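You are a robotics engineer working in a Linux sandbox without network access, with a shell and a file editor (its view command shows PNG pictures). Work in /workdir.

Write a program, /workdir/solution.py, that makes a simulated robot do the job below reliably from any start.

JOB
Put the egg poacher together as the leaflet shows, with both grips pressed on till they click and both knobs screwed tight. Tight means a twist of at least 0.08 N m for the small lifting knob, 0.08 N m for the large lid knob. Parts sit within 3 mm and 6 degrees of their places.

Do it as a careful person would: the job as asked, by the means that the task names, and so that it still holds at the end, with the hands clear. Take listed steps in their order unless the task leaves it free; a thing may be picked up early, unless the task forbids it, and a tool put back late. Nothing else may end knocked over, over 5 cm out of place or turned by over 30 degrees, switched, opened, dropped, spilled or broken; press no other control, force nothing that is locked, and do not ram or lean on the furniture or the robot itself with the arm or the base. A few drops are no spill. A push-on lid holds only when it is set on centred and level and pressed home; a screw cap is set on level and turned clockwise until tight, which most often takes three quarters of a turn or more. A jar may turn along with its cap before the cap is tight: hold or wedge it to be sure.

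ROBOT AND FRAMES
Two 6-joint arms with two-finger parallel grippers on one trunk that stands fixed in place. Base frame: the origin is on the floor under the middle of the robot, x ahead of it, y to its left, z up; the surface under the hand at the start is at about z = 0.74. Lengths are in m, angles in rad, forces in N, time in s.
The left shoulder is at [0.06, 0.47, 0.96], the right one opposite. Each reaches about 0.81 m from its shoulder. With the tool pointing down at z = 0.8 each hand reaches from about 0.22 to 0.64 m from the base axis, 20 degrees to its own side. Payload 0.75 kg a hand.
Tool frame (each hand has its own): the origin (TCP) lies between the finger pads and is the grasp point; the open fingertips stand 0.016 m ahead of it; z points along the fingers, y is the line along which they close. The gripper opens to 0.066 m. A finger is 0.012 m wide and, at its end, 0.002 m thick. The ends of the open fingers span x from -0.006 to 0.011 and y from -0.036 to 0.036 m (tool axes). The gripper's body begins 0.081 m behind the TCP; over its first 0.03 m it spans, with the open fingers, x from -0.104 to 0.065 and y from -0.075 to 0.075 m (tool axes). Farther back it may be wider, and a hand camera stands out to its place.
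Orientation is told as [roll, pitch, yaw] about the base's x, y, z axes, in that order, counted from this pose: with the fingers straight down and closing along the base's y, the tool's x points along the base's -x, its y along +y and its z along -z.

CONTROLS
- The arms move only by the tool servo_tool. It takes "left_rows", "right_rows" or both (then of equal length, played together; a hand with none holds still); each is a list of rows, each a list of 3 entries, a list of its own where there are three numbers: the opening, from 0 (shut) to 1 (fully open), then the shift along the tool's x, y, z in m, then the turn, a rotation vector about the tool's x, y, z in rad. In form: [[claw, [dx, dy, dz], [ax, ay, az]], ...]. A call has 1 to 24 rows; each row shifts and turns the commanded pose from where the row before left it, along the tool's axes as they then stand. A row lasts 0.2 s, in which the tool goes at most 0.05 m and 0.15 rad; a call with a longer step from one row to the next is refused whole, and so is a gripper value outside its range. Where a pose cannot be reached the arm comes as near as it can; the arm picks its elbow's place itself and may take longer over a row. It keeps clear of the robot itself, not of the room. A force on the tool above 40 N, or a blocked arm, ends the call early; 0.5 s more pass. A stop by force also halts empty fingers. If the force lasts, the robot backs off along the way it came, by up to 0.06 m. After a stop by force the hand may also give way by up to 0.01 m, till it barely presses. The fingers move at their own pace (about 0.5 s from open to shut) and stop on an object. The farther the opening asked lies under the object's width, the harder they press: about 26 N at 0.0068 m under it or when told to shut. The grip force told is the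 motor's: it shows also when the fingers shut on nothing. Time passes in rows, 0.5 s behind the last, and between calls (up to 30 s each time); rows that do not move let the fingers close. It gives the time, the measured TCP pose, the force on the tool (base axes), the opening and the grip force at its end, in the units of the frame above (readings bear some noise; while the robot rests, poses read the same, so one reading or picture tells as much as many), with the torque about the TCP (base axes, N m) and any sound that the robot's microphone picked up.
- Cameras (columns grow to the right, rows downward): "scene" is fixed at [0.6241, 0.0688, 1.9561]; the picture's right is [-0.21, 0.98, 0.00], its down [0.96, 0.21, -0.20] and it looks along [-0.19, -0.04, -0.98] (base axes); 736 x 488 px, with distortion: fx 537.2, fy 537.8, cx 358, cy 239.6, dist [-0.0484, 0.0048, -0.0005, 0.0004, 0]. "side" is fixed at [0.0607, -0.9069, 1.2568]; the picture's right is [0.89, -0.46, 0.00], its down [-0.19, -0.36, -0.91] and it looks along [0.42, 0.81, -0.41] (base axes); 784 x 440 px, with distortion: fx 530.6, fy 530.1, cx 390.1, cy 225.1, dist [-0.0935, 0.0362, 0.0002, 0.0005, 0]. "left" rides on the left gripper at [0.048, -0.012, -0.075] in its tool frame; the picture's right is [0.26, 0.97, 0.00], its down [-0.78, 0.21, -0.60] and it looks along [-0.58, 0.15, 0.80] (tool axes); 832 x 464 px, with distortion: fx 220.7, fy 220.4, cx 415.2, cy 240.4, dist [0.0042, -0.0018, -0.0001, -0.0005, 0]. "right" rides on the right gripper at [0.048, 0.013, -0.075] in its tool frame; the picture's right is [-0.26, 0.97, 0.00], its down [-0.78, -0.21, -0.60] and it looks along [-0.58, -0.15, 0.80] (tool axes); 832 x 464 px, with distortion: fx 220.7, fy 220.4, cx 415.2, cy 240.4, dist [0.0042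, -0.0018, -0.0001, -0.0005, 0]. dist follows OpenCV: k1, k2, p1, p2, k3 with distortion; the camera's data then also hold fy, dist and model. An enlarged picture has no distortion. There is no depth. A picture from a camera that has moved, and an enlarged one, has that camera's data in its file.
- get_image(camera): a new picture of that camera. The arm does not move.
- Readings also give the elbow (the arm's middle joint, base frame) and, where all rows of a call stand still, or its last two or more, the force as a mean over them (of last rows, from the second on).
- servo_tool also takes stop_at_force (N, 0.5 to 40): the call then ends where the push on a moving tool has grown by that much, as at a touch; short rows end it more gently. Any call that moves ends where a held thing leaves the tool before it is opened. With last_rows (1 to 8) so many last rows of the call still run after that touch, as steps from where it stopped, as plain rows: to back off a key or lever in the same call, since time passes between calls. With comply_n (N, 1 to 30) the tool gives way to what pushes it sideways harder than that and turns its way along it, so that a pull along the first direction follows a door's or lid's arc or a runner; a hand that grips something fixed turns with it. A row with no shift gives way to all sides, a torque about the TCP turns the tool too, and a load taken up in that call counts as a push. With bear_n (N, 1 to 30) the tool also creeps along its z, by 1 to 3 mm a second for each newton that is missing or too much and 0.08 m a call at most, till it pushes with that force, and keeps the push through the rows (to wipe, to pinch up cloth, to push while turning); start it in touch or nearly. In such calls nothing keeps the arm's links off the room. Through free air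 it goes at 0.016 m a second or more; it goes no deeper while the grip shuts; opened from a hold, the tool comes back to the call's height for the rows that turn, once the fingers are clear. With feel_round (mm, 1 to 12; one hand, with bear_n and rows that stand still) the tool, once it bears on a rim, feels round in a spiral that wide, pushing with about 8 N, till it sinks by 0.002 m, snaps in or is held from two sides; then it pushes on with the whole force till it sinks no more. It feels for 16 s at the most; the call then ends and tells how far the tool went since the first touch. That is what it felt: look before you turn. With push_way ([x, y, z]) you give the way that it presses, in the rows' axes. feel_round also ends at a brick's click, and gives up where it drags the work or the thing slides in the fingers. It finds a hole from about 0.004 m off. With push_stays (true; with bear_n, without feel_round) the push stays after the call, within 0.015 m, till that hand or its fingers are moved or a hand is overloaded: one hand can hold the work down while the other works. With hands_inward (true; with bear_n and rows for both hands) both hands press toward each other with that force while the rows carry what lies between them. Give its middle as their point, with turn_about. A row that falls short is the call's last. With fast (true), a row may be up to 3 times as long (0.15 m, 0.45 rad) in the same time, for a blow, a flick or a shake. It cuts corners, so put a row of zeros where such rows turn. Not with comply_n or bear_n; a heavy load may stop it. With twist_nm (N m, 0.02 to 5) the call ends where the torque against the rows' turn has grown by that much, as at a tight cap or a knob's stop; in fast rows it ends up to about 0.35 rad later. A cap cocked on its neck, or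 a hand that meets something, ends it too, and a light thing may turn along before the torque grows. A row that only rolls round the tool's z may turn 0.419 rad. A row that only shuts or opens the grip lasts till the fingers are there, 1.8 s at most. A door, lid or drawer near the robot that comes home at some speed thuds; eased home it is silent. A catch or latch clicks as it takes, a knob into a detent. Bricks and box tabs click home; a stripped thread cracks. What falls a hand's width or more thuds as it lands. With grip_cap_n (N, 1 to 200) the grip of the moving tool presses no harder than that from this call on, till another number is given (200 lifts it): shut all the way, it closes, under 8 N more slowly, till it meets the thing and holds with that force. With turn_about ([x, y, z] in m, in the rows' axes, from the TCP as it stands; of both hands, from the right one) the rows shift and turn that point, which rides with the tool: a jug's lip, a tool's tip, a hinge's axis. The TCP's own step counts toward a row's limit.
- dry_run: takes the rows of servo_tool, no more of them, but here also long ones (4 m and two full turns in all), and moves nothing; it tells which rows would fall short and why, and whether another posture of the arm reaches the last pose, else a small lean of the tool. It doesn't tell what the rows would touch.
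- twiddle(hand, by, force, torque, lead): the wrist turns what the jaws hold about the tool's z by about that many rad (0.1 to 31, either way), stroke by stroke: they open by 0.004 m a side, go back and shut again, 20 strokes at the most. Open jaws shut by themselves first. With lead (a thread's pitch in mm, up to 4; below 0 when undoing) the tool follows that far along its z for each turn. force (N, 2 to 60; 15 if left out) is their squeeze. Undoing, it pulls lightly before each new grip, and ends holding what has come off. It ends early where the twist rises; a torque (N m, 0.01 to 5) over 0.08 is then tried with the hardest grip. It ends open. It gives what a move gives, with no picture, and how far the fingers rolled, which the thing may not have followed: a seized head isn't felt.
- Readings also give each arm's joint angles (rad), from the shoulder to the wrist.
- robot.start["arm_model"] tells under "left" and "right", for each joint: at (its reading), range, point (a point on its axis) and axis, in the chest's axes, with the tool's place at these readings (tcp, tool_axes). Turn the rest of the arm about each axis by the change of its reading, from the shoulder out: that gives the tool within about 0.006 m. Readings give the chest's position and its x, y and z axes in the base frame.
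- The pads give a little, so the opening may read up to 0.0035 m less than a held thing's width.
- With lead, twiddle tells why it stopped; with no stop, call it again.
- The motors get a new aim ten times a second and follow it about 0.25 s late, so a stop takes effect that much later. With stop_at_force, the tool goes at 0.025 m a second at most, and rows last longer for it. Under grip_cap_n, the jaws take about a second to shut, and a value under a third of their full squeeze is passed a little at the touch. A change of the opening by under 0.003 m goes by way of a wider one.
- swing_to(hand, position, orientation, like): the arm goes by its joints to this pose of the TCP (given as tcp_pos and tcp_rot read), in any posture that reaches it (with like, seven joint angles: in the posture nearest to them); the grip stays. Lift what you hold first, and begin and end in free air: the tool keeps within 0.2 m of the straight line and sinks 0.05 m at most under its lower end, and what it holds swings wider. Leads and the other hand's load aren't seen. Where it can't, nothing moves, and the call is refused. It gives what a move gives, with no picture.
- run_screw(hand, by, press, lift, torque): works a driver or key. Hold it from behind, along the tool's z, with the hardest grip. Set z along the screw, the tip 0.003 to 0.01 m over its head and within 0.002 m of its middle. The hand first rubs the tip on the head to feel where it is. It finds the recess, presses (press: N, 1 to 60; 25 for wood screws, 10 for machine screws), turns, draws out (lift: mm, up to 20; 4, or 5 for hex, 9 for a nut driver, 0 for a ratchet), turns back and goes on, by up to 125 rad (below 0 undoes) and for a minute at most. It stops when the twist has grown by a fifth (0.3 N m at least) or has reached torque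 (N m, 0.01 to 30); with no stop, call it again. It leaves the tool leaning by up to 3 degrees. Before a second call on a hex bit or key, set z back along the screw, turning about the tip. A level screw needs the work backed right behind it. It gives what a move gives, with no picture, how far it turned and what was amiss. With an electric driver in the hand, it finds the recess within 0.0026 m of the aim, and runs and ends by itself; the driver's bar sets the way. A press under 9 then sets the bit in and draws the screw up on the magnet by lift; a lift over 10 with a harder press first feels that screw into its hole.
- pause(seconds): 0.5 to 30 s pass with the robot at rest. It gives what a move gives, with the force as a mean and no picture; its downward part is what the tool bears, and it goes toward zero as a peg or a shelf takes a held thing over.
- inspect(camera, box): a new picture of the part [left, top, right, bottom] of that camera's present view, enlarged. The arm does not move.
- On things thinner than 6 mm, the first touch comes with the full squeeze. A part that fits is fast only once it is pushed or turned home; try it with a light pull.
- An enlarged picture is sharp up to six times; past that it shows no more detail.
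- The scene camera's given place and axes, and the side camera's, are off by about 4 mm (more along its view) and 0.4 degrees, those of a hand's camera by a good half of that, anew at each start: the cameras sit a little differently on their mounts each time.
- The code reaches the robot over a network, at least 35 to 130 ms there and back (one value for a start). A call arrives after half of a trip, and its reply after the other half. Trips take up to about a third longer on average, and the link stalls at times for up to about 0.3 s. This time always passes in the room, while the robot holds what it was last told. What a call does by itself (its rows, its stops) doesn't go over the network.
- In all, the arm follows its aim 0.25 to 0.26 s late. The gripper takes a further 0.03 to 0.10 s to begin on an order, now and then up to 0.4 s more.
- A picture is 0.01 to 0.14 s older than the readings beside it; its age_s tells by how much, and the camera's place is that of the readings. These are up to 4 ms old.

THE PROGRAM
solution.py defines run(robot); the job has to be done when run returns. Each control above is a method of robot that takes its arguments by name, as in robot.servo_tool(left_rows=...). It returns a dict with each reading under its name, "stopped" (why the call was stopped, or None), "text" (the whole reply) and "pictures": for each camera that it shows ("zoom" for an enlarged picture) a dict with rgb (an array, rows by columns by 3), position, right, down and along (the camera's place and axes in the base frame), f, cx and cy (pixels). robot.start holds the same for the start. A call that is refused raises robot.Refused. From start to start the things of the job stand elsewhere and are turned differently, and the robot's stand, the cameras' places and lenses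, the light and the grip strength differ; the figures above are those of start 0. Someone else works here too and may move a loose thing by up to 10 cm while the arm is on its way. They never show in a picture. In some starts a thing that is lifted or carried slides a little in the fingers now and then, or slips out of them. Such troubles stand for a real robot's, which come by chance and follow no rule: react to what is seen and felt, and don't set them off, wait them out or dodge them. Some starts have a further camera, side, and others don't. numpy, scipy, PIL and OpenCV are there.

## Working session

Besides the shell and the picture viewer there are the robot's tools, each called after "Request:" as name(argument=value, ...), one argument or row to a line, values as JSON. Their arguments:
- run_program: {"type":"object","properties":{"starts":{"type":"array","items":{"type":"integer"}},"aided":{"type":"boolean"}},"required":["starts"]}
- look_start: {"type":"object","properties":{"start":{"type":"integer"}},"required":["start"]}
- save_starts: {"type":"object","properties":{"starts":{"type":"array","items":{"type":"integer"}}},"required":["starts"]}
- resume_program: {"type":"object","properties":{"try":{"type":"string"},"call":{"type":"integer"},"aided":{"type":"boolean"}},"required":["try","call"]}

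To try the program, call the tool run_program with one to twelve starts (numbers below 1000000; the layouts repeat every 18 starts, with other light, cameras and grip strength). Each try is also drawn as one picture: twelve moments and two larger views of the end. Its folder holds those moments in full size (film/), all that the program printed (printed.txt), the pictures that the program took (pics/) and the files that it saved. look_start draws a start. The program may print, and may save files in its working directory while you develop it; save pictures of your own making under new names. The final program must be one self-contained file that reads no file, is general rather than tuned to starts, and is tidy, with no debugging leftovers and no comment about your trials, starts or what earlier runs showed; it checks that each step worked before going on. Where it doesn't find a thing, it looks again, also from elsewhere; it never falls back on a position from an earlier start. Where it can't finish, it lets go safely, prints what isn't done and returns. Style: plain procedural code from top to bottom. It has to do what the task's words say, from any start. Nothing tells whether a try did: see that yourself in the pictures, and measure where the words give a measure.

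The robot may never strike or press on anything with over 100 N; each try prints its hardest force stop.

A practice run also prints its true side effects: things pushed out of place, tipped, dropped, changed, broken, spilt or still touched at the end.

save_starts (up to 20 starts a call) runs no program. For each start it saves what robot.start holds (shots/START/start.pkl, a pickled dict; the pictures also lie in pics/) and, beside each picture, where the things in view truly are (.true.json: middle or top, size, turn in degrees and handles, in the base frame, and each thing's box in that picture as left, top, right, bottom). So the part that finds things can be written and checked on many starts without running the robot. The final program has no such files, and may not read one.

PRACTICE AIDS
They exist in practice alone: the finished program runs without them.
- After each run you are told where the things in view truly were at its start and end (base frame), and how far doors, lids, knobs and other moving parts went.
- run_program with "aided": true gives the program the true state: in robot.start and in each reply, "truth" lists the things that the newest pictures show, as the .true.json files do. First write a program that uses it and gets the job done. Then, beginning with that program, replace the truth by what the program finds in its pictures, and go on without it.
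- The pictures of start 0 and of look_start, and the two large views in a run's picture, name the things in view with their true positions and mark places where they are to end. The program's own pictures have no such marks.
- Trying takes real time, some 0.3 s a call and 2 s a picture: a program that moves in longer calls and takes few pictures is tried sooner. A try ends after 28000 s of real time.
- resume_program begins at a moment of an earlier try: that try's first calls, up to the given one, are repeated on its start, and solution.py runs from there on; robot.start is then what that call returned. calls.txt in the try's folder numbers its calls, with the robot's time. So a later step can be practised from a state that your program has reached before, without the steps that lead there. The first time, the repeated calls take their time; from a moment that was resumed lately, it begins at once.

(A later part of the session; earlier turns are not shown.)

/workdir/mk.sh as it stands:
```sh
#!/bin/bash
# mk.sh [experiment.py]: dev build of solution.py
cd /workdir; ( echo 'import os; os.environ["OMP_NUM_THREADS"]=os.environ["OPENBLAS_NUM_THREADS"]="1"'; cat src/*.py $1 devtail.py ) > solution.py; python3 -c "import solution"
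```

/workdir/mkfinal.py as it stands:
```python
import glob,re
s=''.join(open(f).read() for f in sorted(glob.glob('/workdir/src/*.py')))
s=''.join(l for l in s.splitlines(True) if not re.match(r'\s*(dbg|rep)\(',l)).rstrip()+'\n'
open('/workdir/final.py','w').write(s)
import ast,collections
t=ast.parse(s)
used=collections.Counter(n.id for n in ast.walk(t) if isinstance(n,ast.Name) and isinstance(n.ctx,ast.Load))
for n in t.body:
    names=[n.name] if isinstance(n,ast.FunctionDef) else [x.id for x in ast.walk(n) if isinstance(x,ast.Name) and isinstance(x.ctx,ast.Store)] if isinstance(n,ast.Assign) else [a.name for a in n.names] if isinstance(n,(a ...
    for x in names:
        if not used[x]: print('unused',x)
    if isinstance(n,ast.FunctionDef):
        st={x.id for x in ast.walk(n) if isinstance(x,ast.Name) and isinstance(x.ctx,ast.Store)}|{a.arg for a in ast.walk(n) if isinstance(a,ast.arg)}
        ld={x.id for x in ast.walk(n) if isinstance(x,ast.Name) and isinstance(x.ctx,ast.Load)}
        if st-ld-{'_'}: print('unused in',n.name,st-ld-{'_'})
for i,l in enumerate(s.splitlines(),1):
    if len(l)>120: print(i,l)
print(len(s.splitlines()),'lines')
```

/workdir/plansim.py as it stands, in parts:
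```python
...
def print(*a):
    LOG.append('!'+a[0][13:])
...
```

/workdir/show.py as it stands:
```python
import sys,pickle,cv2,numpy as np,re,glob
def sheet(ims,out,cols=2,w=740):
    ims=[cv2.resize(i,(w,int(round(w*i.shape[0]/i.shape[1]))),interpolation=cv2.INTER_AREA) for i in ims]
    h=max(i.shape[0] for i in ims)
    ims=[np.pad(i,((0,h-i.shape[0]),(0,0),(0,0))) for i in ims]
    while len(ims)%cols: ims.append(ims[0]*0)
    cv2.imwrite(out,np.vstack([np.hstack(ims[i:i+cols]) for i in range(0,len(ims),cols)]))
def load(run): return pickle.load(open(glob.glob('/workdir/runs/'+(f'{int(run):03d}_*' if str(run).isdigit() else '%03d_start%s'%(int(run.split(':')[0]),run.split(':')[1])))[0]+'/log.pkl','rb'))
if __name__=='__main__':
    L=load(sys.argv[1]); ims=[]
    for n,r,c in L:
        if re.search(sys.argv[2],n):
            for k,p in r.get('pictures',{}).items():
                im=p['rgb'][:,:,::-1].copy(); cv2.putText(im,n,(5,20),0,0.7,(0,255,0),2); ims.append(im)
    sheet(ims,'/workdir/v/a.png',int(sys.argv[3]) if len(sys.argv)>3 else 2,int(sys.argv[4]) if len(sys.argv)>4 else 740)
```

```bash
cd /workdir && cp -r src src_v12 && python3 mkfinal.py && cp final.py solution.py && python3 -c "import solution" && grep -nE "dbg|rep\(|open\(|pickle|traceback|UN\b" solution.py; grep -nE "^\s*#" solution.py | grep -v -- "-----" | cut -c1-150; python3 -c "
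import random; random.seed(77); s=[]; 
while len(s)<18:
    n=random.randrange(1000,1000000)
    if n%18 not in [x%18 for x in s]: s.append(n)
print(s,[x%18 for x in s])"
```

```text
unused numpy
unused run
2239 lines
351:# An arm's errors, six numbers each: its joints' offsets, their sag, and a rest at the tool that changes as it moves.
361:# How far a thing may stray unseen: standing loose, when it is gripped or let go, and sliding in the fingers.
378:        # The joints' errors turn the tool by degrees but shift it by millimetres only.
697:        # A red part ends where the red ends; an edge with bright red beyond it is only that of its shaded side.
1041:# How each kind of part is held when it stands upright, lies on its side (its x up) or is upside down:
1042:# the x and z of the fingers' ends in its frame and its width there (mm), and the yaws that the hand may have.
1052:# The tilts (degrees) from which a part that is let go comes to rest in each of these three ways.
1362:# The tilts (degrees) in which a part that has fallen over looks different from above.
1365:# Where the left hand stands for each new look (the right one opposite), and the cameras that look.
1605:# How each kind of part is lowered onto its seat, and any part onto the board: the heights (mm) at which it is lined
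1606:# up, the one at which it strikes if it is off, the one that it has to reach, and the pushes (N) that take it there.
1611:# Where a part is tried, one spot after the other, around the place where its seat is believed to be.
1839:# For each kind of part: what it sits on, how far out and how high (mm), in which directions and turned by how much.
1847:# The cups are set this far inward in their holes, so that the lid clears their tabs.
2150:        # The far holes come first, since the near ones stay within reach when the plate turns.
[838933, 266005, 342737, 253175, 203511, 863512, 986307, 307524, 500370, 250362, 583893, 662285, 525937, 893462, 294538, 30728, 877006, 831932] [7, 1, 17, 5, 3, 16, 15, 12, 6, 0, 9, 11, 13, 14, 4, 2, 10, 8]
```

Request:
run_program(
  starts=[838933,266005,342737,253175,203511,863512,986307,307524,500370,250362,583893,662285],
)

```text
start 838933: the program ran to its end; ended at 1031 s after 752 calls; force stops 0; side effects: none; picture: runs/038_start838933/film.png
truly, at the start (base frame, m): poaching pan middle [0.529, 0.025, 0.784], turned -88.0 degrees; cup plate middle [0.522, 0.34, 0.764], turned -88.0 degrees; poaching cup middle [0.319, 0.507, 0.764], turned 106.0 degrees; poaching cup middle [0.349, 0.235, 0.776], turned 92.0 degrees; poaching cup middle [0.324, 0.097, 0.776], turned -17.0 degrees; poaching cup middle [0.359, -0.095, 0.776], turned -88.0 degrees; poaching cup middle [0.397, -0.19, 0.776], turned 177.0 degrees; poaching cup middle [0.372, -0.319, 0.776], turned 85.0 degrees; poacher lid middle [0.568, -0.4, 0.786], turned 92.0 degrees; pan grip middle [0.329, 0.389, 0.763], turned 43.0 degrees; pan grip middle [0.364, -0.452, 0.759], turned 152.0 degrees; small lifting knob middle [0.47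, -0.182, 0.765], turned 49.0 degrees; large lid knob middle [0.329, -0.013, 0.766], turned 113.0 degrees; long beech board middle [0.484, 0.024, 0.746], turned -88.0 degrees
truly, at the end (base frame, m): poaching pan middle [0.521, 0.026, 0.784], turned -87.0 degrees; cup plate middle [0.521, 0.027, 0.811], turned 32.0 degrees; poaching cup middle [0.486, -0.04, 0.799], turned -118.0 degrees; poaching cup middle [0.597, 0.03, 0.799], turned 2.0 degrees; poaching cup middle [0.562, -0.036, 0.799], turned -59.0 degrees; poaching cup middle [0.445, 0.024, 0.799], turned -178.0 degrees; poaching cup middle [0.556, 0.094, 0.799], turned 62.0 degrees; poaching cup middle [0.482, 0.091, 0.799], turned 123.0 degrees; poacher lid middle [0.521, 0.027, 0.844], turned 160.0 degrees; pan grip middle [0.514, 0.175, 0.814], turned -88.0 degrees; pan grip middle [0.529, -0.124, 0.814], turned -86.0 degrees; small lifting knob middle [0.521, 0.027, 0.827], turned -144.0 degrees; large lid knob middle [0.521, 0.027, 0.884], turned 74.0 degrees; long beech board middle [0.484, 0.024, 0.746], turned -88.0 degrees
Trying again: the cup 2 is not where it was.
Trying again: stopped in row 5 (left hand): the held thing left the tool; the commanded pose is now the measured one.
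The poacher is put together.

start 266005: the program ran to its end; ended at 941 s after 607 calls; force stops 0; side effects: none; picture: runs/038_start266005/film.png
truly, at the start (base frame, m): poaching pan middle [0.508, 0.005, 0.784], turned -90.0 degrees; cup plate middle [0.483, 0.431, 0.764], turned 87.0 degrees; poaching cup middle [0.298, 0.341, 0.776], turned 153.0 degrees; poaching cup middle [0.336, 0.222, 0.776], turned 90.0 degrees; poaching cup middle [0.336, 0.122, 0.776], turned 90.0 degrees; poaching cup middle [0.334, -0.109, 0.776], turned -90.0 degrees; poaching cup middle [0.333, -0.209, 0.776], turned -90.0 degrees; poaching cup middle [0.332, -0.309, 0.776], turned -90.0 degrees; poacher lid middle [0.538, -0.396, 0.787], turned -20.0 degrees; pan grip middle [0.31, 0.437, 0.763], turned 13.0 degrees; pan grip middle [0.271, -0.474, 0.751], turned -174.0 degrees; small lifting knob middle [0.316, 0.021, 0.765], turned 178.0 degrees; large lid knob middle [0.332, -0.029, 0.766], turned -90.0 degrees; long beech board middle [0.463, 0.005, 0.746], turned -90.0 degrees
truly, at the end (base frame, m): poaching pan middle [0.493, 0.006, 0.784], turned -91.0 degrees; cup plate middle [0.494, 0.006, 0.811], turned 29.0 degrees; poaching cup middle [0.457, 0.073, 0.799], turned 119.0 degrees; poaching cup middle [0.533, 0.071, 0.799], turned 57.0 degrees; poaching cup middle [0.57, 0.005, 0.799], turned -1.0 degrees; poaching cup middle [0.455, -0.058, 0.799], turned -122.0 degrees; poaching cup middle [0.418, 0.008, 0.799], turned 178.0 degrees; poaching cup middle [0.53, -0.06, 0.799], turned -61.0 degrees; poacher lid middle [0.493, 0.008, 0.844], turned -34.0 degrees; pan grip middle [0.496, 0.156, 0.814], turned -91.0 degrees; pan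 grip middle [0.491, -0.144, 0.814], turned 89.0 degrees; small lifting knob middle [0.494, 0.006, 0.827], turned 87.0 degrees; large lid knob middle [0.493, 0.008, 0.884], turned -83.0 degrees; long beech board middle [0.462, 0.005, 0.746], turned -90.0 degrees
The poacher is put together.

start 342737: the program ran to its end; ended at 912 s after 619 calls; force stops 0; side effects: none; picture: runs/038_start342737/film.png
truly, at the start (base frame, m): poaching pan middle [0.515, 0.025, 0.784], turned -90.0 degrees; cup plate middle [0.567, 0.384, 0.764], turned 178.0 degrees; poaching cup middle [0.321, 0.408, 0.776], turned 86.0 degrees; poaching cup middle [0.342, 0.24, 0.776], turned 90.0 degrees; poaching cup middle [0.33, 0.132, 0.776], turned -99.0 degrees; poaching cup middle [0.342, -0.09, 0.776], turned -90.0 degrees; poaching cup middle [0.31, -0.18, 0.776], turned 98.0 degrees; poaching cup middle [0.311, -0.288, 0.776], turned -140.0 degrees; poacher lid middle [0.527, -0.362, 0.787], turned 4.0 degrees; pan grip middle [0.391, 0.499, 0.758], turned -58.0 degrees; pan grip middle [0.308, -0.441, 0.759], turned -155.0 degrees; small lifting knob middle [0.528, 0.22, 0.765], turned 166.0 degrees; large lid knob middle [0.34, -0.011, 0.766], turned -90.0 degrees; long beech board middle [0.47, 0.025, 0.746], turned -90.0 degrees
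truly, at the end (base frame, m): poaching pan middle [0.507, 0.03, 0.784], turned -89.0 degrees; cup plate middle [0.507, 0.031, 0.811], turned 91.0 degrees; poaching cup middle [0.544, 0.097, 0.799], turned 61.0 degrees; poaching cup middle [0.468, 0.096, 0.799], turned 120.0 degrees; poaching cup middle [0.582, 0.033, 0.799], turned 0.0 degrees; poaching cup middle [0.471, -0.035, 0.799], turned -119.0 degrees; poaching cup middle [0.546, -0.034, 0.799], turned -59.0 degrees; poaching cup middle [0.43, 0.03, 0.799], turned 180.0 degrees; poacher lid middle [0.507, 0.03, 0.844], turned -39.0 degrees; pan grip middle [0.504, 0.18, 0.814], turned -89.0 degrees; pan grip middle [0.509, -0.12, 0.814], turned -89.0 degrees; small lifting knob middle [0.507, 0.031, 0.827], turned 108.0 degrees; large lid knob middle [0.507, 0.03, 0.884], turned -143.0 degrees; long beech board middle [0.47, 0.025, 0.746], turned -90.0 degrees
Trying again: the cup 6 is not where it was.
The poacher is put together.

start 253175: the program ran to its end; ended at 1215 s after 871 calls; force stops 0; side effects: none; picture: runs/038_start253175/film.png
truly, at the start (base frame, m): poaching pan middle [0.565, 0.075, 0.784], turned -90.0 degrees; cup plate middle [0.595, 0.424, 0.764], turned 87.0 degrees; poaching cup middle [0.378, 0.458, 0.776], turned 151.0 degrees; poaching cup middle [0.378, 0.292, 0.776], turned 56.0 degrees; poaching cup middle [0.353, 0.148, 0.776], turned -88.0 degrees; poaching cup middle [0.392, -0.04, 0.776], turned -90.0 degrees; poaching cup middle [0.382, -0.25, 0.776], turned -17.0 degrees; poaching cup middle [0.355, -0.401, 0.764], turned 0.0 degrees; poacher lid middle [0.614, -0.295, 0.787], turned 173.0 degrees; pan grip middle [0.427,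 0.563, 0.751], turned 7.0 degrees; pan grip middle [0.42, -0.167, 0.763], turned 112.0 degrees; small lifting knob middle [0.329, 0.08, 0.753], turned -102.0 degrees; large lid knob middle [0.39, 0.039, 0.766], turned -90.0 degrees; long beech board middle [0.52, 0.075, 0.746], turned -90.0 degrees
truly, at the end (base frame, m): poaching pan middle [0.55, 0.03, 0.784], turned -76.0 degrees; cup plate middle [0.55, 0.031, 0.811], turned -76.0 degrees; poaching cup middle [0.622, 0.051, 0.799], turned 14.0 degrees; poaching cup middle [0.57, 0.103, 0.799], turned 74.0 degrees; poaching cup middle [0.497, 0.084, 0.799], turned 135.0 degrees; poaching cup middle [0.53, -0.042, 0.799], turned -106.0 degrees; poaching cup middle [0.478, 0.012, 0.799], turned -166.0 degrees; poaching cup middle [0.602, -0.023, 0.799], turned -47.0 degrees; poacher lid middle [0.551, 0.031, 0.844], turned 163.0 degrees; pan grip middle [0.513, 0.176, 0.814], turned -77.0 degrees; pan grip middle [0.587, -0.115, 0.814], turned 104.0 degrees; small lifting knob middle [0.55, 0.031, 0.827], turned 123.0 degrees; large lid knob middle [0.551, 0.031, 0.884], turned -139.0 degrees; long beech board middle [0.52, 0.075, 0.746], turned -90.0 degrees
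Trying again: the pan is not where it should be.
Trying again: the cup 4 does not sit in its place.
The poacher is put together.

start 203511: the program ran to its end; ended at 913 s after 684 calls; force stops 0; side effects: none; picture: runs/038_start203511/film.png
truly, at the start (base frame, m): poaching pan middle [0.528, 0.062, 0.784], turned -93.0 degrees; cup plate middle [0.537, 0.404, 0.764], turned 104.0 degrees; poaching cup middle [0.342, 0.34, 0.776], turned 90.0 degrees; poaching cup middle [0.342, 0.24, 0.776], turned 90.0 degrees; poaching cup middle [0.342, 0.14, 0.776], turned 90.0 degrees; poaching cup middle [0.342, -0.09, 0.776], turned -90.0 degrees; poaching cup middle [0.342, -0.19, 0.776], turned -90.0 degrees; poaching cup middle [0.358, -0.294, 0.776], turned 153.0 degrees; poacher lid middle [0.587, -0.364, 0.785], turned -104.0 degrees; pan grip middle [0.346, 0.53, 0.751], turned -75.0 degrees; pan grip middle [0.355, -0.48, 0.751], turned 140.0 degrees; small lifting knob middle [0.34, 0.061, 0.765], turned -90.0 degrees; large lid knob middle [0.51, -0.157, 0.766], turned 93.0 degrees; long beech board middle [0.47, 0.025, 0.746], turned -90.0 degrees
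truly, at the end (base frame, m): poaching pan middle [0.525, 0.062, 0.784], turned -92.0 degrees; cup plate middle [0.525, 0.062, 0.811], turned -32.0 degrees; poaching cup middle [0.566, 0.126, 0.799], turned 59.0 degrees; poaching cup middle [0.49, 0.129, 0.799], turned 117.0 degrees; poaching cup middle [0.6, 0.06, 0.799], turned -3.0 degrees; poaching cup middle [0.483, 0.0, 0.799], turned -122.0 degrees; poaching cup middle [0.56, -0.005, 0.799], turned -63.0 degrees; poaching cup middle [0.449, 0.066, 0.799], turned 177.0 degrees; poacher lid middle [0.524, 0.063, 0.844], turned -59.0 degrees; pan grip middle [0.531, 0.212, 0.814], turned -92.0 degrees; pan grip middle [0.519, -0.088, 0.814], turned -92.0 degrees; small lifting knob middle [0.525, 0.062, 0.827], turned 103.0 degrees; large lid knob middle [0.524, 0.063, 0.884], turned 37.0 degrees; long beech board middle [0.47, 0.025, 0.746], turned -90.0 degrees
The poacher is put together.

start 863512: the program ran to its end; ended at 937 s after 634 calls; force stops 0; side effects: none; picture: runs/038_start863512/film.png
truly, at the start (base frame, m): poaching pan middle [0.511, 0.002, 0.784], turned -91.0 degrees; cup plate middle [0.571, 0.297, 0.764], turned 91.0 degrees; poaching cup middle [0.394, 0.501, 0.764], turned -113.0 degrees; poaching cup middle [0.342, 0.22, 0.776], turned 89.0 degrees; poaching cup middle [0.34, 0.12, 0.776], turned 89.0 degrees; poaching cup middle [0.336, -0.11, 0.776], turned -91.0 degrees; poaching cup middle [0.335, -0.21, 0.776], turned -91.0 degrees; poaching cup middle [0.305, -0.311, 0.776], turned 112.0 degrees; poacher lid middle [0.537, -0.337, 0.787], turned -179.0 degrees; pan grip middle [0.37, 0.388, 0.763], turned -177.0 degrees; pan grip middle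 [0.29, -0.434, 0.763], turned -93.0 degrees; small lifting knob middle [0.355, 0.303, 0.765], turned 158.0 degrees; large lid knob middle [0.336, -0.031, 0.766], turned -91.0 degrees; long beech board middle [0.466, 0.003, 0.746], turned -91.0 degrees
truly, at the end (base frame, m): poaching pan middle [0.504, 0.004, 0.784], turned -90.0 degrees; cup plate middle [0.504, 0.006, 0.811], turned -30.0 degrees; poaching cup middle [0.58, 0.006, 0.799], turned 0.0 degrees; poaching cup middle [0.467, 0.071, 0.799], turned 119.0 degrees; poaching cup middle [0.542, 0.071, 0.799], turned 60.0 degrees; poaching cup middle [0.466, -0.06, 0.799], turned -120.0 degrees; poaching cup middle [0.542, -0.059, 0.799], turned -61.0 degrees; poaching cup middle [0.429, 0.005, 0.799], turned 180.0 degrees; poacher lid middle [0.503, 0.005, 0.844], turned 127.0 degrees; pan grip middle [0.504, 0.154, 0.814], turned -91.0 degrees; pan grip middle [0.503, -0.146, 0.814], turned 90.0 degrees; small lifting knob middle [0.504, 0.006, 0.827], turned 148.0 degrees; large lid knob middle [0.503, 0.005, 0.884], turned -104.0 degrees; long beech board middle [0.466, 0.002, 0.746], turned -91.0 degrees
Trying again: the cup 3 is not where it was.
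The poacher is put together.

start 986307: the program ran to its end; ended at 1018 s after 758 calls; force stops 0; side effects: none; picture: runs/038_start986307/film.png
truly, at the start (base frame, m): poaching pan middle [0.565, 0.025, 0.784], turned -90.0 degrees; cup plate middle [0.592, 0.437, 0.764], turned -178.0 degrees; poaching cup middle [0.392, 0.304, 0.776], turned -61.0 degrees; poaching cup middle [0.519, 0.26, 0.776], turned -98.0 degrees; poaching cup middle [0.358, 0.177, 0.776], turned 126.0 degrees; poaching cup middle [0.392, -0.09, 0.776], turned -90.0 degrees; poaching cup middle [0.371, -0.197, 0.776], turned -30.0 degrees; poaching cup middle [0.392, -0.29, 0.776], turned -90.0 degrees; poacher lid middle [0.605, -0.347, 0.787], turned -101.0 degrees; pan grip middle [0.356, 0.497, 0.753], turned -59.0 degrees; pan grip middle [0.373, -0.447, 0.758], turned -60.0 degrees; small lifting knob middle [0.618, 0.225, 0.765], turned -92.0 degrees; large lid knob middle [0.354, -0.005, 0.766], turned 14.0 degrees; long beech board middle [0.52, 0.025, 0.746], turned -90.0 degrees
truly, at the end (base frame, m): poaching pan middle [0.555, 0.031, 0.784], turned -91.0 degrees; cup plate middle [0.554, 0.031, 0.811], turned -31.0 degrees; poaching cup middle [0.593, 0.095, 0.799], turned 59.0 degrees; poaching cup middle [0.518, 0.098, 0.799], turned 120.0 degrees; poaching cup middle [0.629, 0.03, 0.799], turned -3.0 degrees; poaching cup middle [0.516, -0.033, 0.799], turned -121.0 degrees; poaching cup middle [0.479, 0.032, 0.799], turned 178.0 degrees; poaching cup middle [0.591, -0.035, 0.799], turned -61.0 degrees; poacher lid middle [0.555, 0.031, 0.844], turned -119.0 degrees; pan grip middle [0.558, 0.181, 0.814], turned -91.0 degrees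; pan grip middle [0.552, -0.119, 0.814], turned 90.0 degrees; small lifting knob middle [0.554, 0.031, 0.827], turned 148.0 degrees; large lid knob middle [0.555, 0.031, 0.884], turned -33.0 degrees
Trying again: the fingers missed the lid.
The poacher is put together.

start 307524: the program ran to its end; ended at 861 s after 611 calls; force stops 0; side effects: none; picture: runs/038_start307524/film.png
truly, at the start (base frame, m): poaching pan middle [0.512, 0.025, 0.784], turned -89.0 degrees; cup plate middle [0.559, 0.359, 0.764], turned 6.0 degrees; poaching cup middle [0.315, 0.371, 0.776], turned 67.0 degrees; poaching cup middle [0.315, 0.259, 0.776], turned 176.0 degrees; poaching cup middle [0.323, 0.08, 0.776], turned -143.0 degrees; poaching cup middle [0.31, -0.096, 0.776], turned -3.0 degrees; poaching cup middle [0.342, -0.192, 0.776], turned -89.0 degrees; poaching cup middle [0.334, -0.289, 0.776], turned -99.0 degrees; poacher lid middle [0.528, -0.382, 0.787], turned 92.0 degrees; pan grip middle [0.351, 0.568, 0.751], turned 135.0 degrees; pan grip middle [0.315, -0.373, 0.763], turned 114.0 degrees; small lifting knob middle [0.42, -0.181, 0.765], turned 68.0 degrees; large lid knob middle [0.335, 0.176, 0.766], turned -80.0 degrees; long beech board middle [0.467, 0.025, 0.746], turned -89.0 degrees
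truly, at the end (base frame, m): poaching pan middle [0.504, 0.03, 0.784], turned -88.0 degrees; cup plate middle [0.504, 0.03, 0.811], turned -148.0 degrees; poaching cup middle [0.465, 0.094, 0.799], turned 120.0 degrees; poaching cup middle [0.54, 0.097, 0.799], turned 62.0 degrees; poaching cup middle [0.58, 0.033, 0.799], turned 2.0 degrees; poaching cup middle [0.468, -0.037, 0.799], turned -118.0 degrees; poaching cup middle [0.428, 0.029, 0.799], turned -178.0 degrees; poaching cup middle [0.543, -0.034, 0.799], turned -59.0 degrees; poacher lid middle [0.503, 0.031, 0.844], turned 59.0 degrees; pan grip middle [0.499, 0.18, 0.814], turned 92.0 degrees; pan grip middle [0.509, -0.12, 0.814], turned 92.0 degrees; small lifting knob middle [0.504, 0.03, 0.827], turned -78.0 degrees; large lid knob middle [0.503, 0.031, 0.884], turned -38.0 degrees; long beech board middle [0.467, 0.025, 0.746], turned -89.0 degrees
Trying again: the cup 2 is not where it was.
The poacher is put together.

start 500370: the program ran to its end; ended at 1112 s after 791 calls; force stops 0; side effects: none; picture: runs/038_start500370/film.png
truly, at the start (base frame, m): poaching pan middle [0.515, 0.025, 0.784], turned -90.0 degrees; cup plate middle [0.55, 0.379, 0.764], turned 155.0 degrees; poaching cup middle [0.319, 0.347, 0.776], turned 101.0 degrees; poaching cup middle [0.327, 0.245, 0.776], turned -21.0 degrees; poaching cup middle [0.342, 0.14, 0.776], turned 90.0 degrees; poaching cup middle [0.342, -0.09, 0.776], turned -90.0 degrees; poaching cup middle [0.342, -0.19, 0.776], turned -90.0 degrees; poaching cup middle [0.312, -0.307, 0.776], turned 56.0 degrees; poacher lid middle [0.515, -0.293, 0.787], turned -90.0 degrees; pan grip middle [0.274,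 0.466, 0.753], turned -69.0 degrees; pan grip middle [0.336, -0.412, 0.763], turned 14.0 degrees; small lifting knob middle [0.34, 0.061, 0.765], turned -90.0 degrees; large lid knob middle [0.34, -0.011, 0.766], turned -90.0 degrees; long beech board middle [0.47, 0.025, 0.746], turned -90.0 degrees
truly, at the end (base frame, m): poaching pan middle [0.504, 0.029, 0.784], turned -90.0 degrees; cup plate middle [0.504, 0.03, 0.811], turned 89.0 degrees; poaching cup middle [0.542, 0.096, 0.799], turned 58.0 degrees; poaching cup middle [0.579, 0.031, 0.799], turned 0.0 degrees; poaching cup middle [0.467, 0.095, 0.799], turned 119.0 degrees; poaching cup middle [0.466, -0.035, 0.799], turned -119.0 degrees; poaching cup middle [0.54, -0.036, 0.799], turned -62.0 degrees; poaching cup middle [0.429, 0.03, 0.799], turned 180.0 degrees; poacher lid middle [0.504, 0.03, 0.844], turned -142.0 degrees; pan grip middle [0.504, 0.179, 0.814], turned -91.0 degrees; pan grip middle [0.505, -0.121, 0.814], turned 90.0 degrees; small lifting knob middle [0.504, 0.03, 0.827], turned 150.0 degrees; large lid knob middle [0.504, 0.03, 0.884], turned -144.0 degrees; long beech board middle [0.47, 0.025, 0.746], turned -90.0 degrees
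Trying again: the cup 5 is not where it was.
Trying again: the cup 5 is not where it was.
The poacher is put together.

start 250362: the program ran to its end; ended at 855 s after 621 calls; force stops 0; side effects: none; picture: runs/038_start250362/film.png
truly, at the start (base frame, m): poaching pan middle [0.523, 0.033, 0.784], turned -91.0 degrees; cup plate middle [0.549, 0.398, 0.764], turned 91.0 degrees; poaching cup middle [0.343, 0.387, 0.776], turned 170.0 degrees; poaching cup middle [0.353, 0.25, 0.776], turned 89.0 degrees; poaching cup middle [0.351, 0.15, 0.776], turned 89.0 degrees; poaching cup middle [0.348, -0.08, 0.776], turned -91.0 degrees; poaching cup middle [0.347, -0.18, 0.776], turned -91.0 degrees; poaching cup middle [0.309, -0.288, 0.776], turned 94.0 degrees; poacher lid middle [0.576, -0.344, 0.786], turned -1.0 degrees; pan grip middle [0.323, 0.476, 0.763], turned -113.0 degrees; pan grip middle [0.317, -0.375, 0.763], turned -78.0 degrees; small lifting knob middle [0.326, 0.08, 0.765], turned 55.0 degrees; large lid knob middle [0.347, -0.001, 0.766], turned -91.0 degrees; long beech board middle [0.478, 0.033, 0.746], turned -91.0 degrees
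truly, at the end (base frame, m): poaching pan middle [0.513, 0.037, 0.784], turned -89.0 degrees; cup plate middle [0.512, 0.036, 0.811], turned 31.0 degrees; poaching cup middle [0.588, 0.037, 0.799], turned 1.0 degrees; poaching cup middle [0.474, 0.102, 0.799], turned 120.0 degrees; poaching cup middle [0.549, 0.103, 0.799], turned 61.0 degrees; poaching cup middle [0.475, -0.029, 0.799], turned -120.0 degrees; poaching cup middle [0.551, -0.029, 0.799], turned -61.0 degrees; poaching cup middle [0.436, 0.036, 0.799], turned -179.0 degrees; poacher lid middle [0.513, 0.038, 0.844], turned 57.0 degrees; pan grip middle [0.512, 0.187, 0.814], turned 90.0 degrees; pan grip middle [0.515, -0.113, 0.814], turned 91.0 degrees; small lifting knob middle [0.512, 0.036, 0.827], turned -64.0 degrees; large lid knob middle [0.513, 0.038, 0.884], turned -140.0 degrees; long beech board middle [0.478, 0.033, 0.746], turned -91.0 degrees
The poacher is put together.

start 583893: the program ran to its end; ended at 950 s after 657 calls; force stops 0; side effects: none; picture: runs/038_start583893/film.png
truly, at the start (base frame, m): poaching pan middle [0.51, 0.019, 0.784], turned -90.0 degrees; cup plate middle [0.539, 0.341, 0.764], turned -18.0 degrees; poaching cup middle [0.321, 0.34, 0.776], turned -19.0 degrees; poaching cup middle [0.339, 0.235, 0.776], turned 90.0 degrees; poaching cup middle [0.338, 0.135, 0.776], turned 90.0 degrees; poaching cup middle [0.337, -0.095, 0.776], turned -90.0 degrees; poaching cup middle [0.319, -0.194, 0.776], turned -1.0 degrees; poaching cup middle [0.335, -0.295, 0.776], turned -90.0 degrees; poacher lid middle [0.552, -0.375, 0.786], turned 159.0 degrees; pan grip middle [0.309, 0.502, 0.753], turned 105.0 degrees; pan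 grip middle [0.309, -0.407, 0.763], turned -169.0 degrees; small lifting knob middle [0.301, 0.066, 0.765], turned -82.0 degrees; large lid knob middle [0.335, -0.016, 0.766], turned -90.0 degrees; long beech board middle [0.465, 0.02, 0.746], turned -90.0 degrees
truly, at the end (base frame, m): poaching pan middle [0.499, 0.023, 0.784], turned -91.0 degrees; cup plate middle [0.5, 0.024, 0.811], turned -151.0 degrees; poaching cup middle [0.575, 0.022, 0.799], turned -1.0 degrees; poaching cup middle [0.539, 0.089, 0.799], turned 59.0 degrees; poaching cup middle [0.463, 0.09, 0.799], turned 118.0 degrees; poaching cup middle [0.46, -0.041, 0.799], turned -121.0 degrees; poaching cup middle [0.536, -0.043, 0.799], turned -61.0 degrees; poaching cup middle [0.424, 0.025, 0.799], turned 179.0 degrees; poacher lid middle [0.498, 0.024, 0.844], turned 145.0 degrees; pan grip middle [0.502, 0.173, 0.814], turned -92.0 degrees; pan grip middle [0.496, -0.127, 0.814], turned -91.0 degrees; small lifting knob middle [0.5, 0.024, 0.827], turned -100.0 degrees; large lid knob middle [0.498, 0.024, 0.884], turned -118.0 degrees; long beech board middle [0.465, 0.02, 0.746], turned -90.0 degrees
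The poacher is put together.

start 662285: the program ran to its end; ended at 956 s after 617 calls; force stops 0; side effects: none; picture: runs/038_start662285/film.png
truly, at the start (base frame, m): poaching pan middle [0.528, 0.006, 0.784], turned -89.0 degrees; cup plate middle [0.561, 0.317, 0.764], turned -9.0 degrees; poaching cup middle [0.351, 0.319, 0.776], turned 91.0 degrees; poaching cup middle [0.329, 0.217, 0.776], turned -32.0 degrees; poaching cup middle [0.354, 0.119, 0.776], turned 91.0 degrees; poaching cup middle [0.356, -0.111, 0.776], turned -89.0 degrees; poaching cup middle [0.329, -0.483, 0.764], turned -123.0 degrees; poaching cup middle [0.358, -0.311, 0.776], turned -89.0 degrees; poacher lid middle [0.578, -0.343, 0.787], turned 7.0 degrees; pan grip middle [0.338, 0.424, 0.763], turned 137.0 degrees; pan grip middle [0.326, -0.198, 0.763], turned 3.0 degrees; small lifting knob middle [0.352, 0.04, 0.765], turned -89.0 degrees; large lid knob middle [0.33, -0.032, 0.766], turned -59.0 degrees; long beech board middle [0.483, 0.005, 0.746], turned -89.0 degrees
truly, at the end (base frame, m): poaching pan middle [0.52, 0.006, 0.784], turned -89.0 degrees; cup plate middle [0.52, 0.007, 0.811], turned 150.0 degrees; poaching cup middle [0.483, 0.073, 0.799], turned 120.0 degrees; poaching cup middle [0.597, 0.007, 0.799], turned 0.0 degrees; poaching cup middle [0.557, 0.073, 0.799], turned 60.0 degrees; poaching cup middle [0.483, -0.058, 0.799], turned -120.0 degrees; poaching cup middle [0.558, -0.058, 0.799], turned -60.0 degrees; poaching cup middle [0.445, 0.007, 0.799], turned 179.0 degrees; poacher lid middle [0.52, 0.007, 0.844], turned 48.0 degrees; pan grip middle [0.519, 0.156, 0.814], turned -90.0 degrees; pan grip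 middle [0.522, -0.144, 0.814], turned -89.0 degrees; small lifting knob middle [0.52, 0.007, 0.827], turned 91.0 degrees; large lid knob middle [0.52, 0.007, 0.884], turned -62.0 degrees
The poacher is put together.
```

View /workdir/runs/038_start253175/film.png

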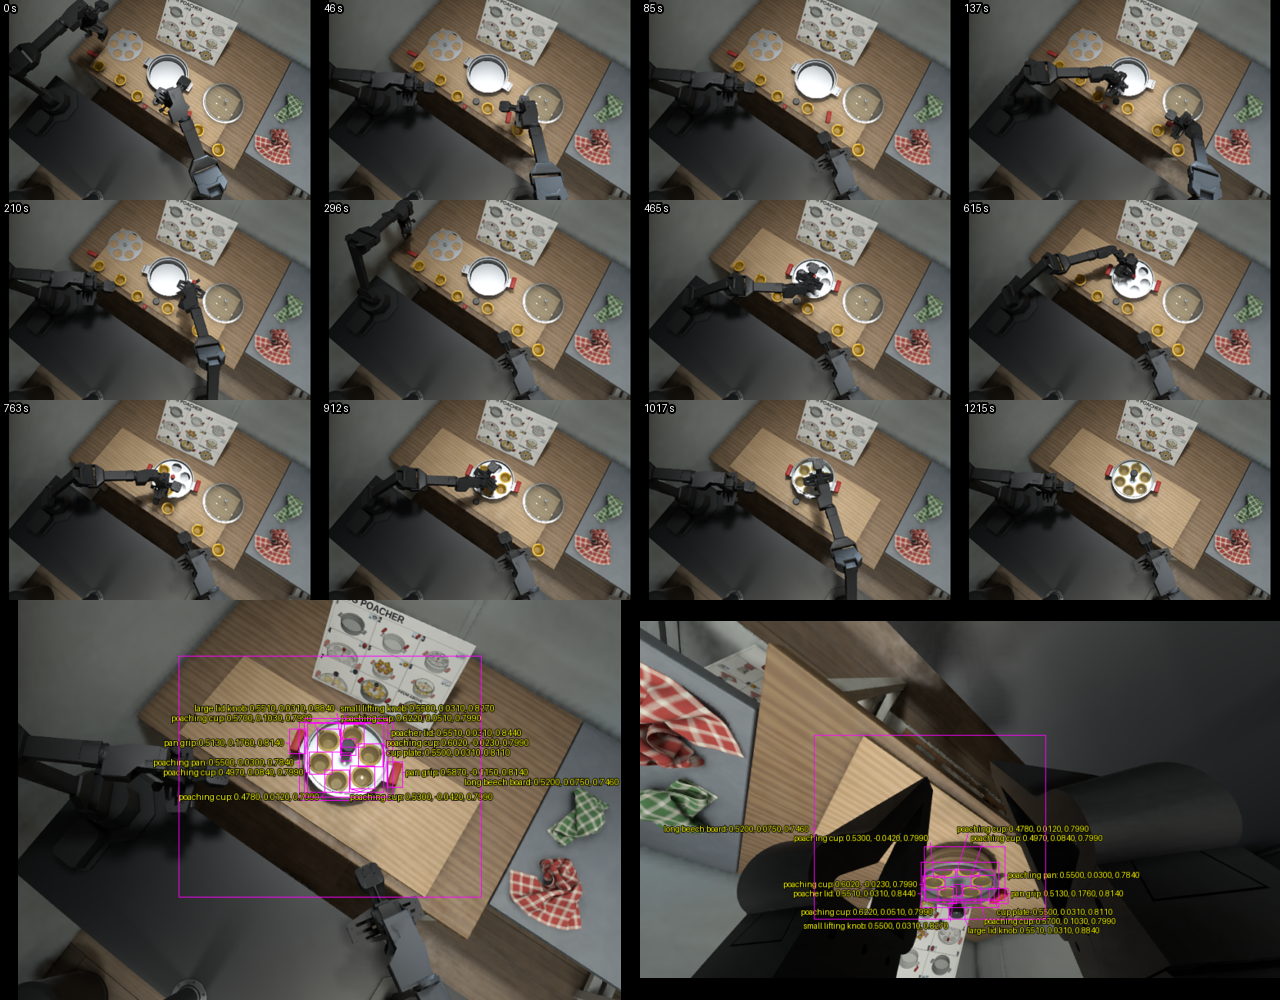

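```bash
cd /workdir; ls runs/038_start253175; ls runs/038_start253175/pics | wc -l; head -c 600 runs/038_start253175/calls.txt; grep -n -i "left the tool" runs/038_start838933/*.txt | cut -c1-200; cat pics.py | head -20
```

```text
calls.txt
film
film.png
pics
printed.txt
solution.py
796
1 3.1 s servo_tool
2 6.2 s servo_tool
3 6.3 s get_image
4 8.7 s inspect
5 10.2 s inspect
6 10.9 s inspect
7 12.5 s inspect
8 13.9 s inspect
9 14.8 s inspect
10 15.6 s inspect
11 16.4 s inspect
12 17.3 s inspect
13 18.1 s inspect
14 19.1 s inspect
15 19.9 s inspect
16 20.4 s inspect
17 23.9 s servo_tool
18 24.0 s get_image
19 26.5 s servo_tool
20 26.6 s get_image
21 32.1 s servo_tool
22 32.2 s get_image
23 35.3 s servo_tool
24 38.5 s servo_tool
25 38.6 s get_image
26 40.9 s servo_tool
27 41.0 s get_image
28 46.4 s servo_tool
29 46.5 s get_image
30 49.5 s servo_tool
31 54.6 s servo_tool
32 54.7 runs/038_start838933/printed.txt:2:Trying again: stopped in row 5 (left hand): the held thing left the tool; the commanded pose is now the measured one.
import sys,glob,cv2,re
from show import sheet
import os
if os.path.exists('/workdir/v/a.png'): os.remove('/workdir/v/a.png')
fs=sorted(f for f in glob.glob('/workdir/runs/%s/%s/*.*g'%(sys.argv[1].replace(':','_start'),sys.argv[2])) if re.search(sys.argv[3],f.split('/')[-1]))
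ims=[]
for f in fs:
    im=cv2.imread(f); cv2.putText(im,f.split('/')[-1][:-4],(5,22),0,0.8,(0,255,0),2); ims.append(im)
print(len(fs)); sheet(ims,'/workdir/v/a.png',int(sys.argv[4]),int(sys.argv[5]))
```

```bash
cd /workdir && cp solution.py final_v12.py && df -h /workdir | tail -1 && du -sh runs && ./mk.sh
```

```text
/dev/vda        252G   66G   16G  81% /
62G	runs
```

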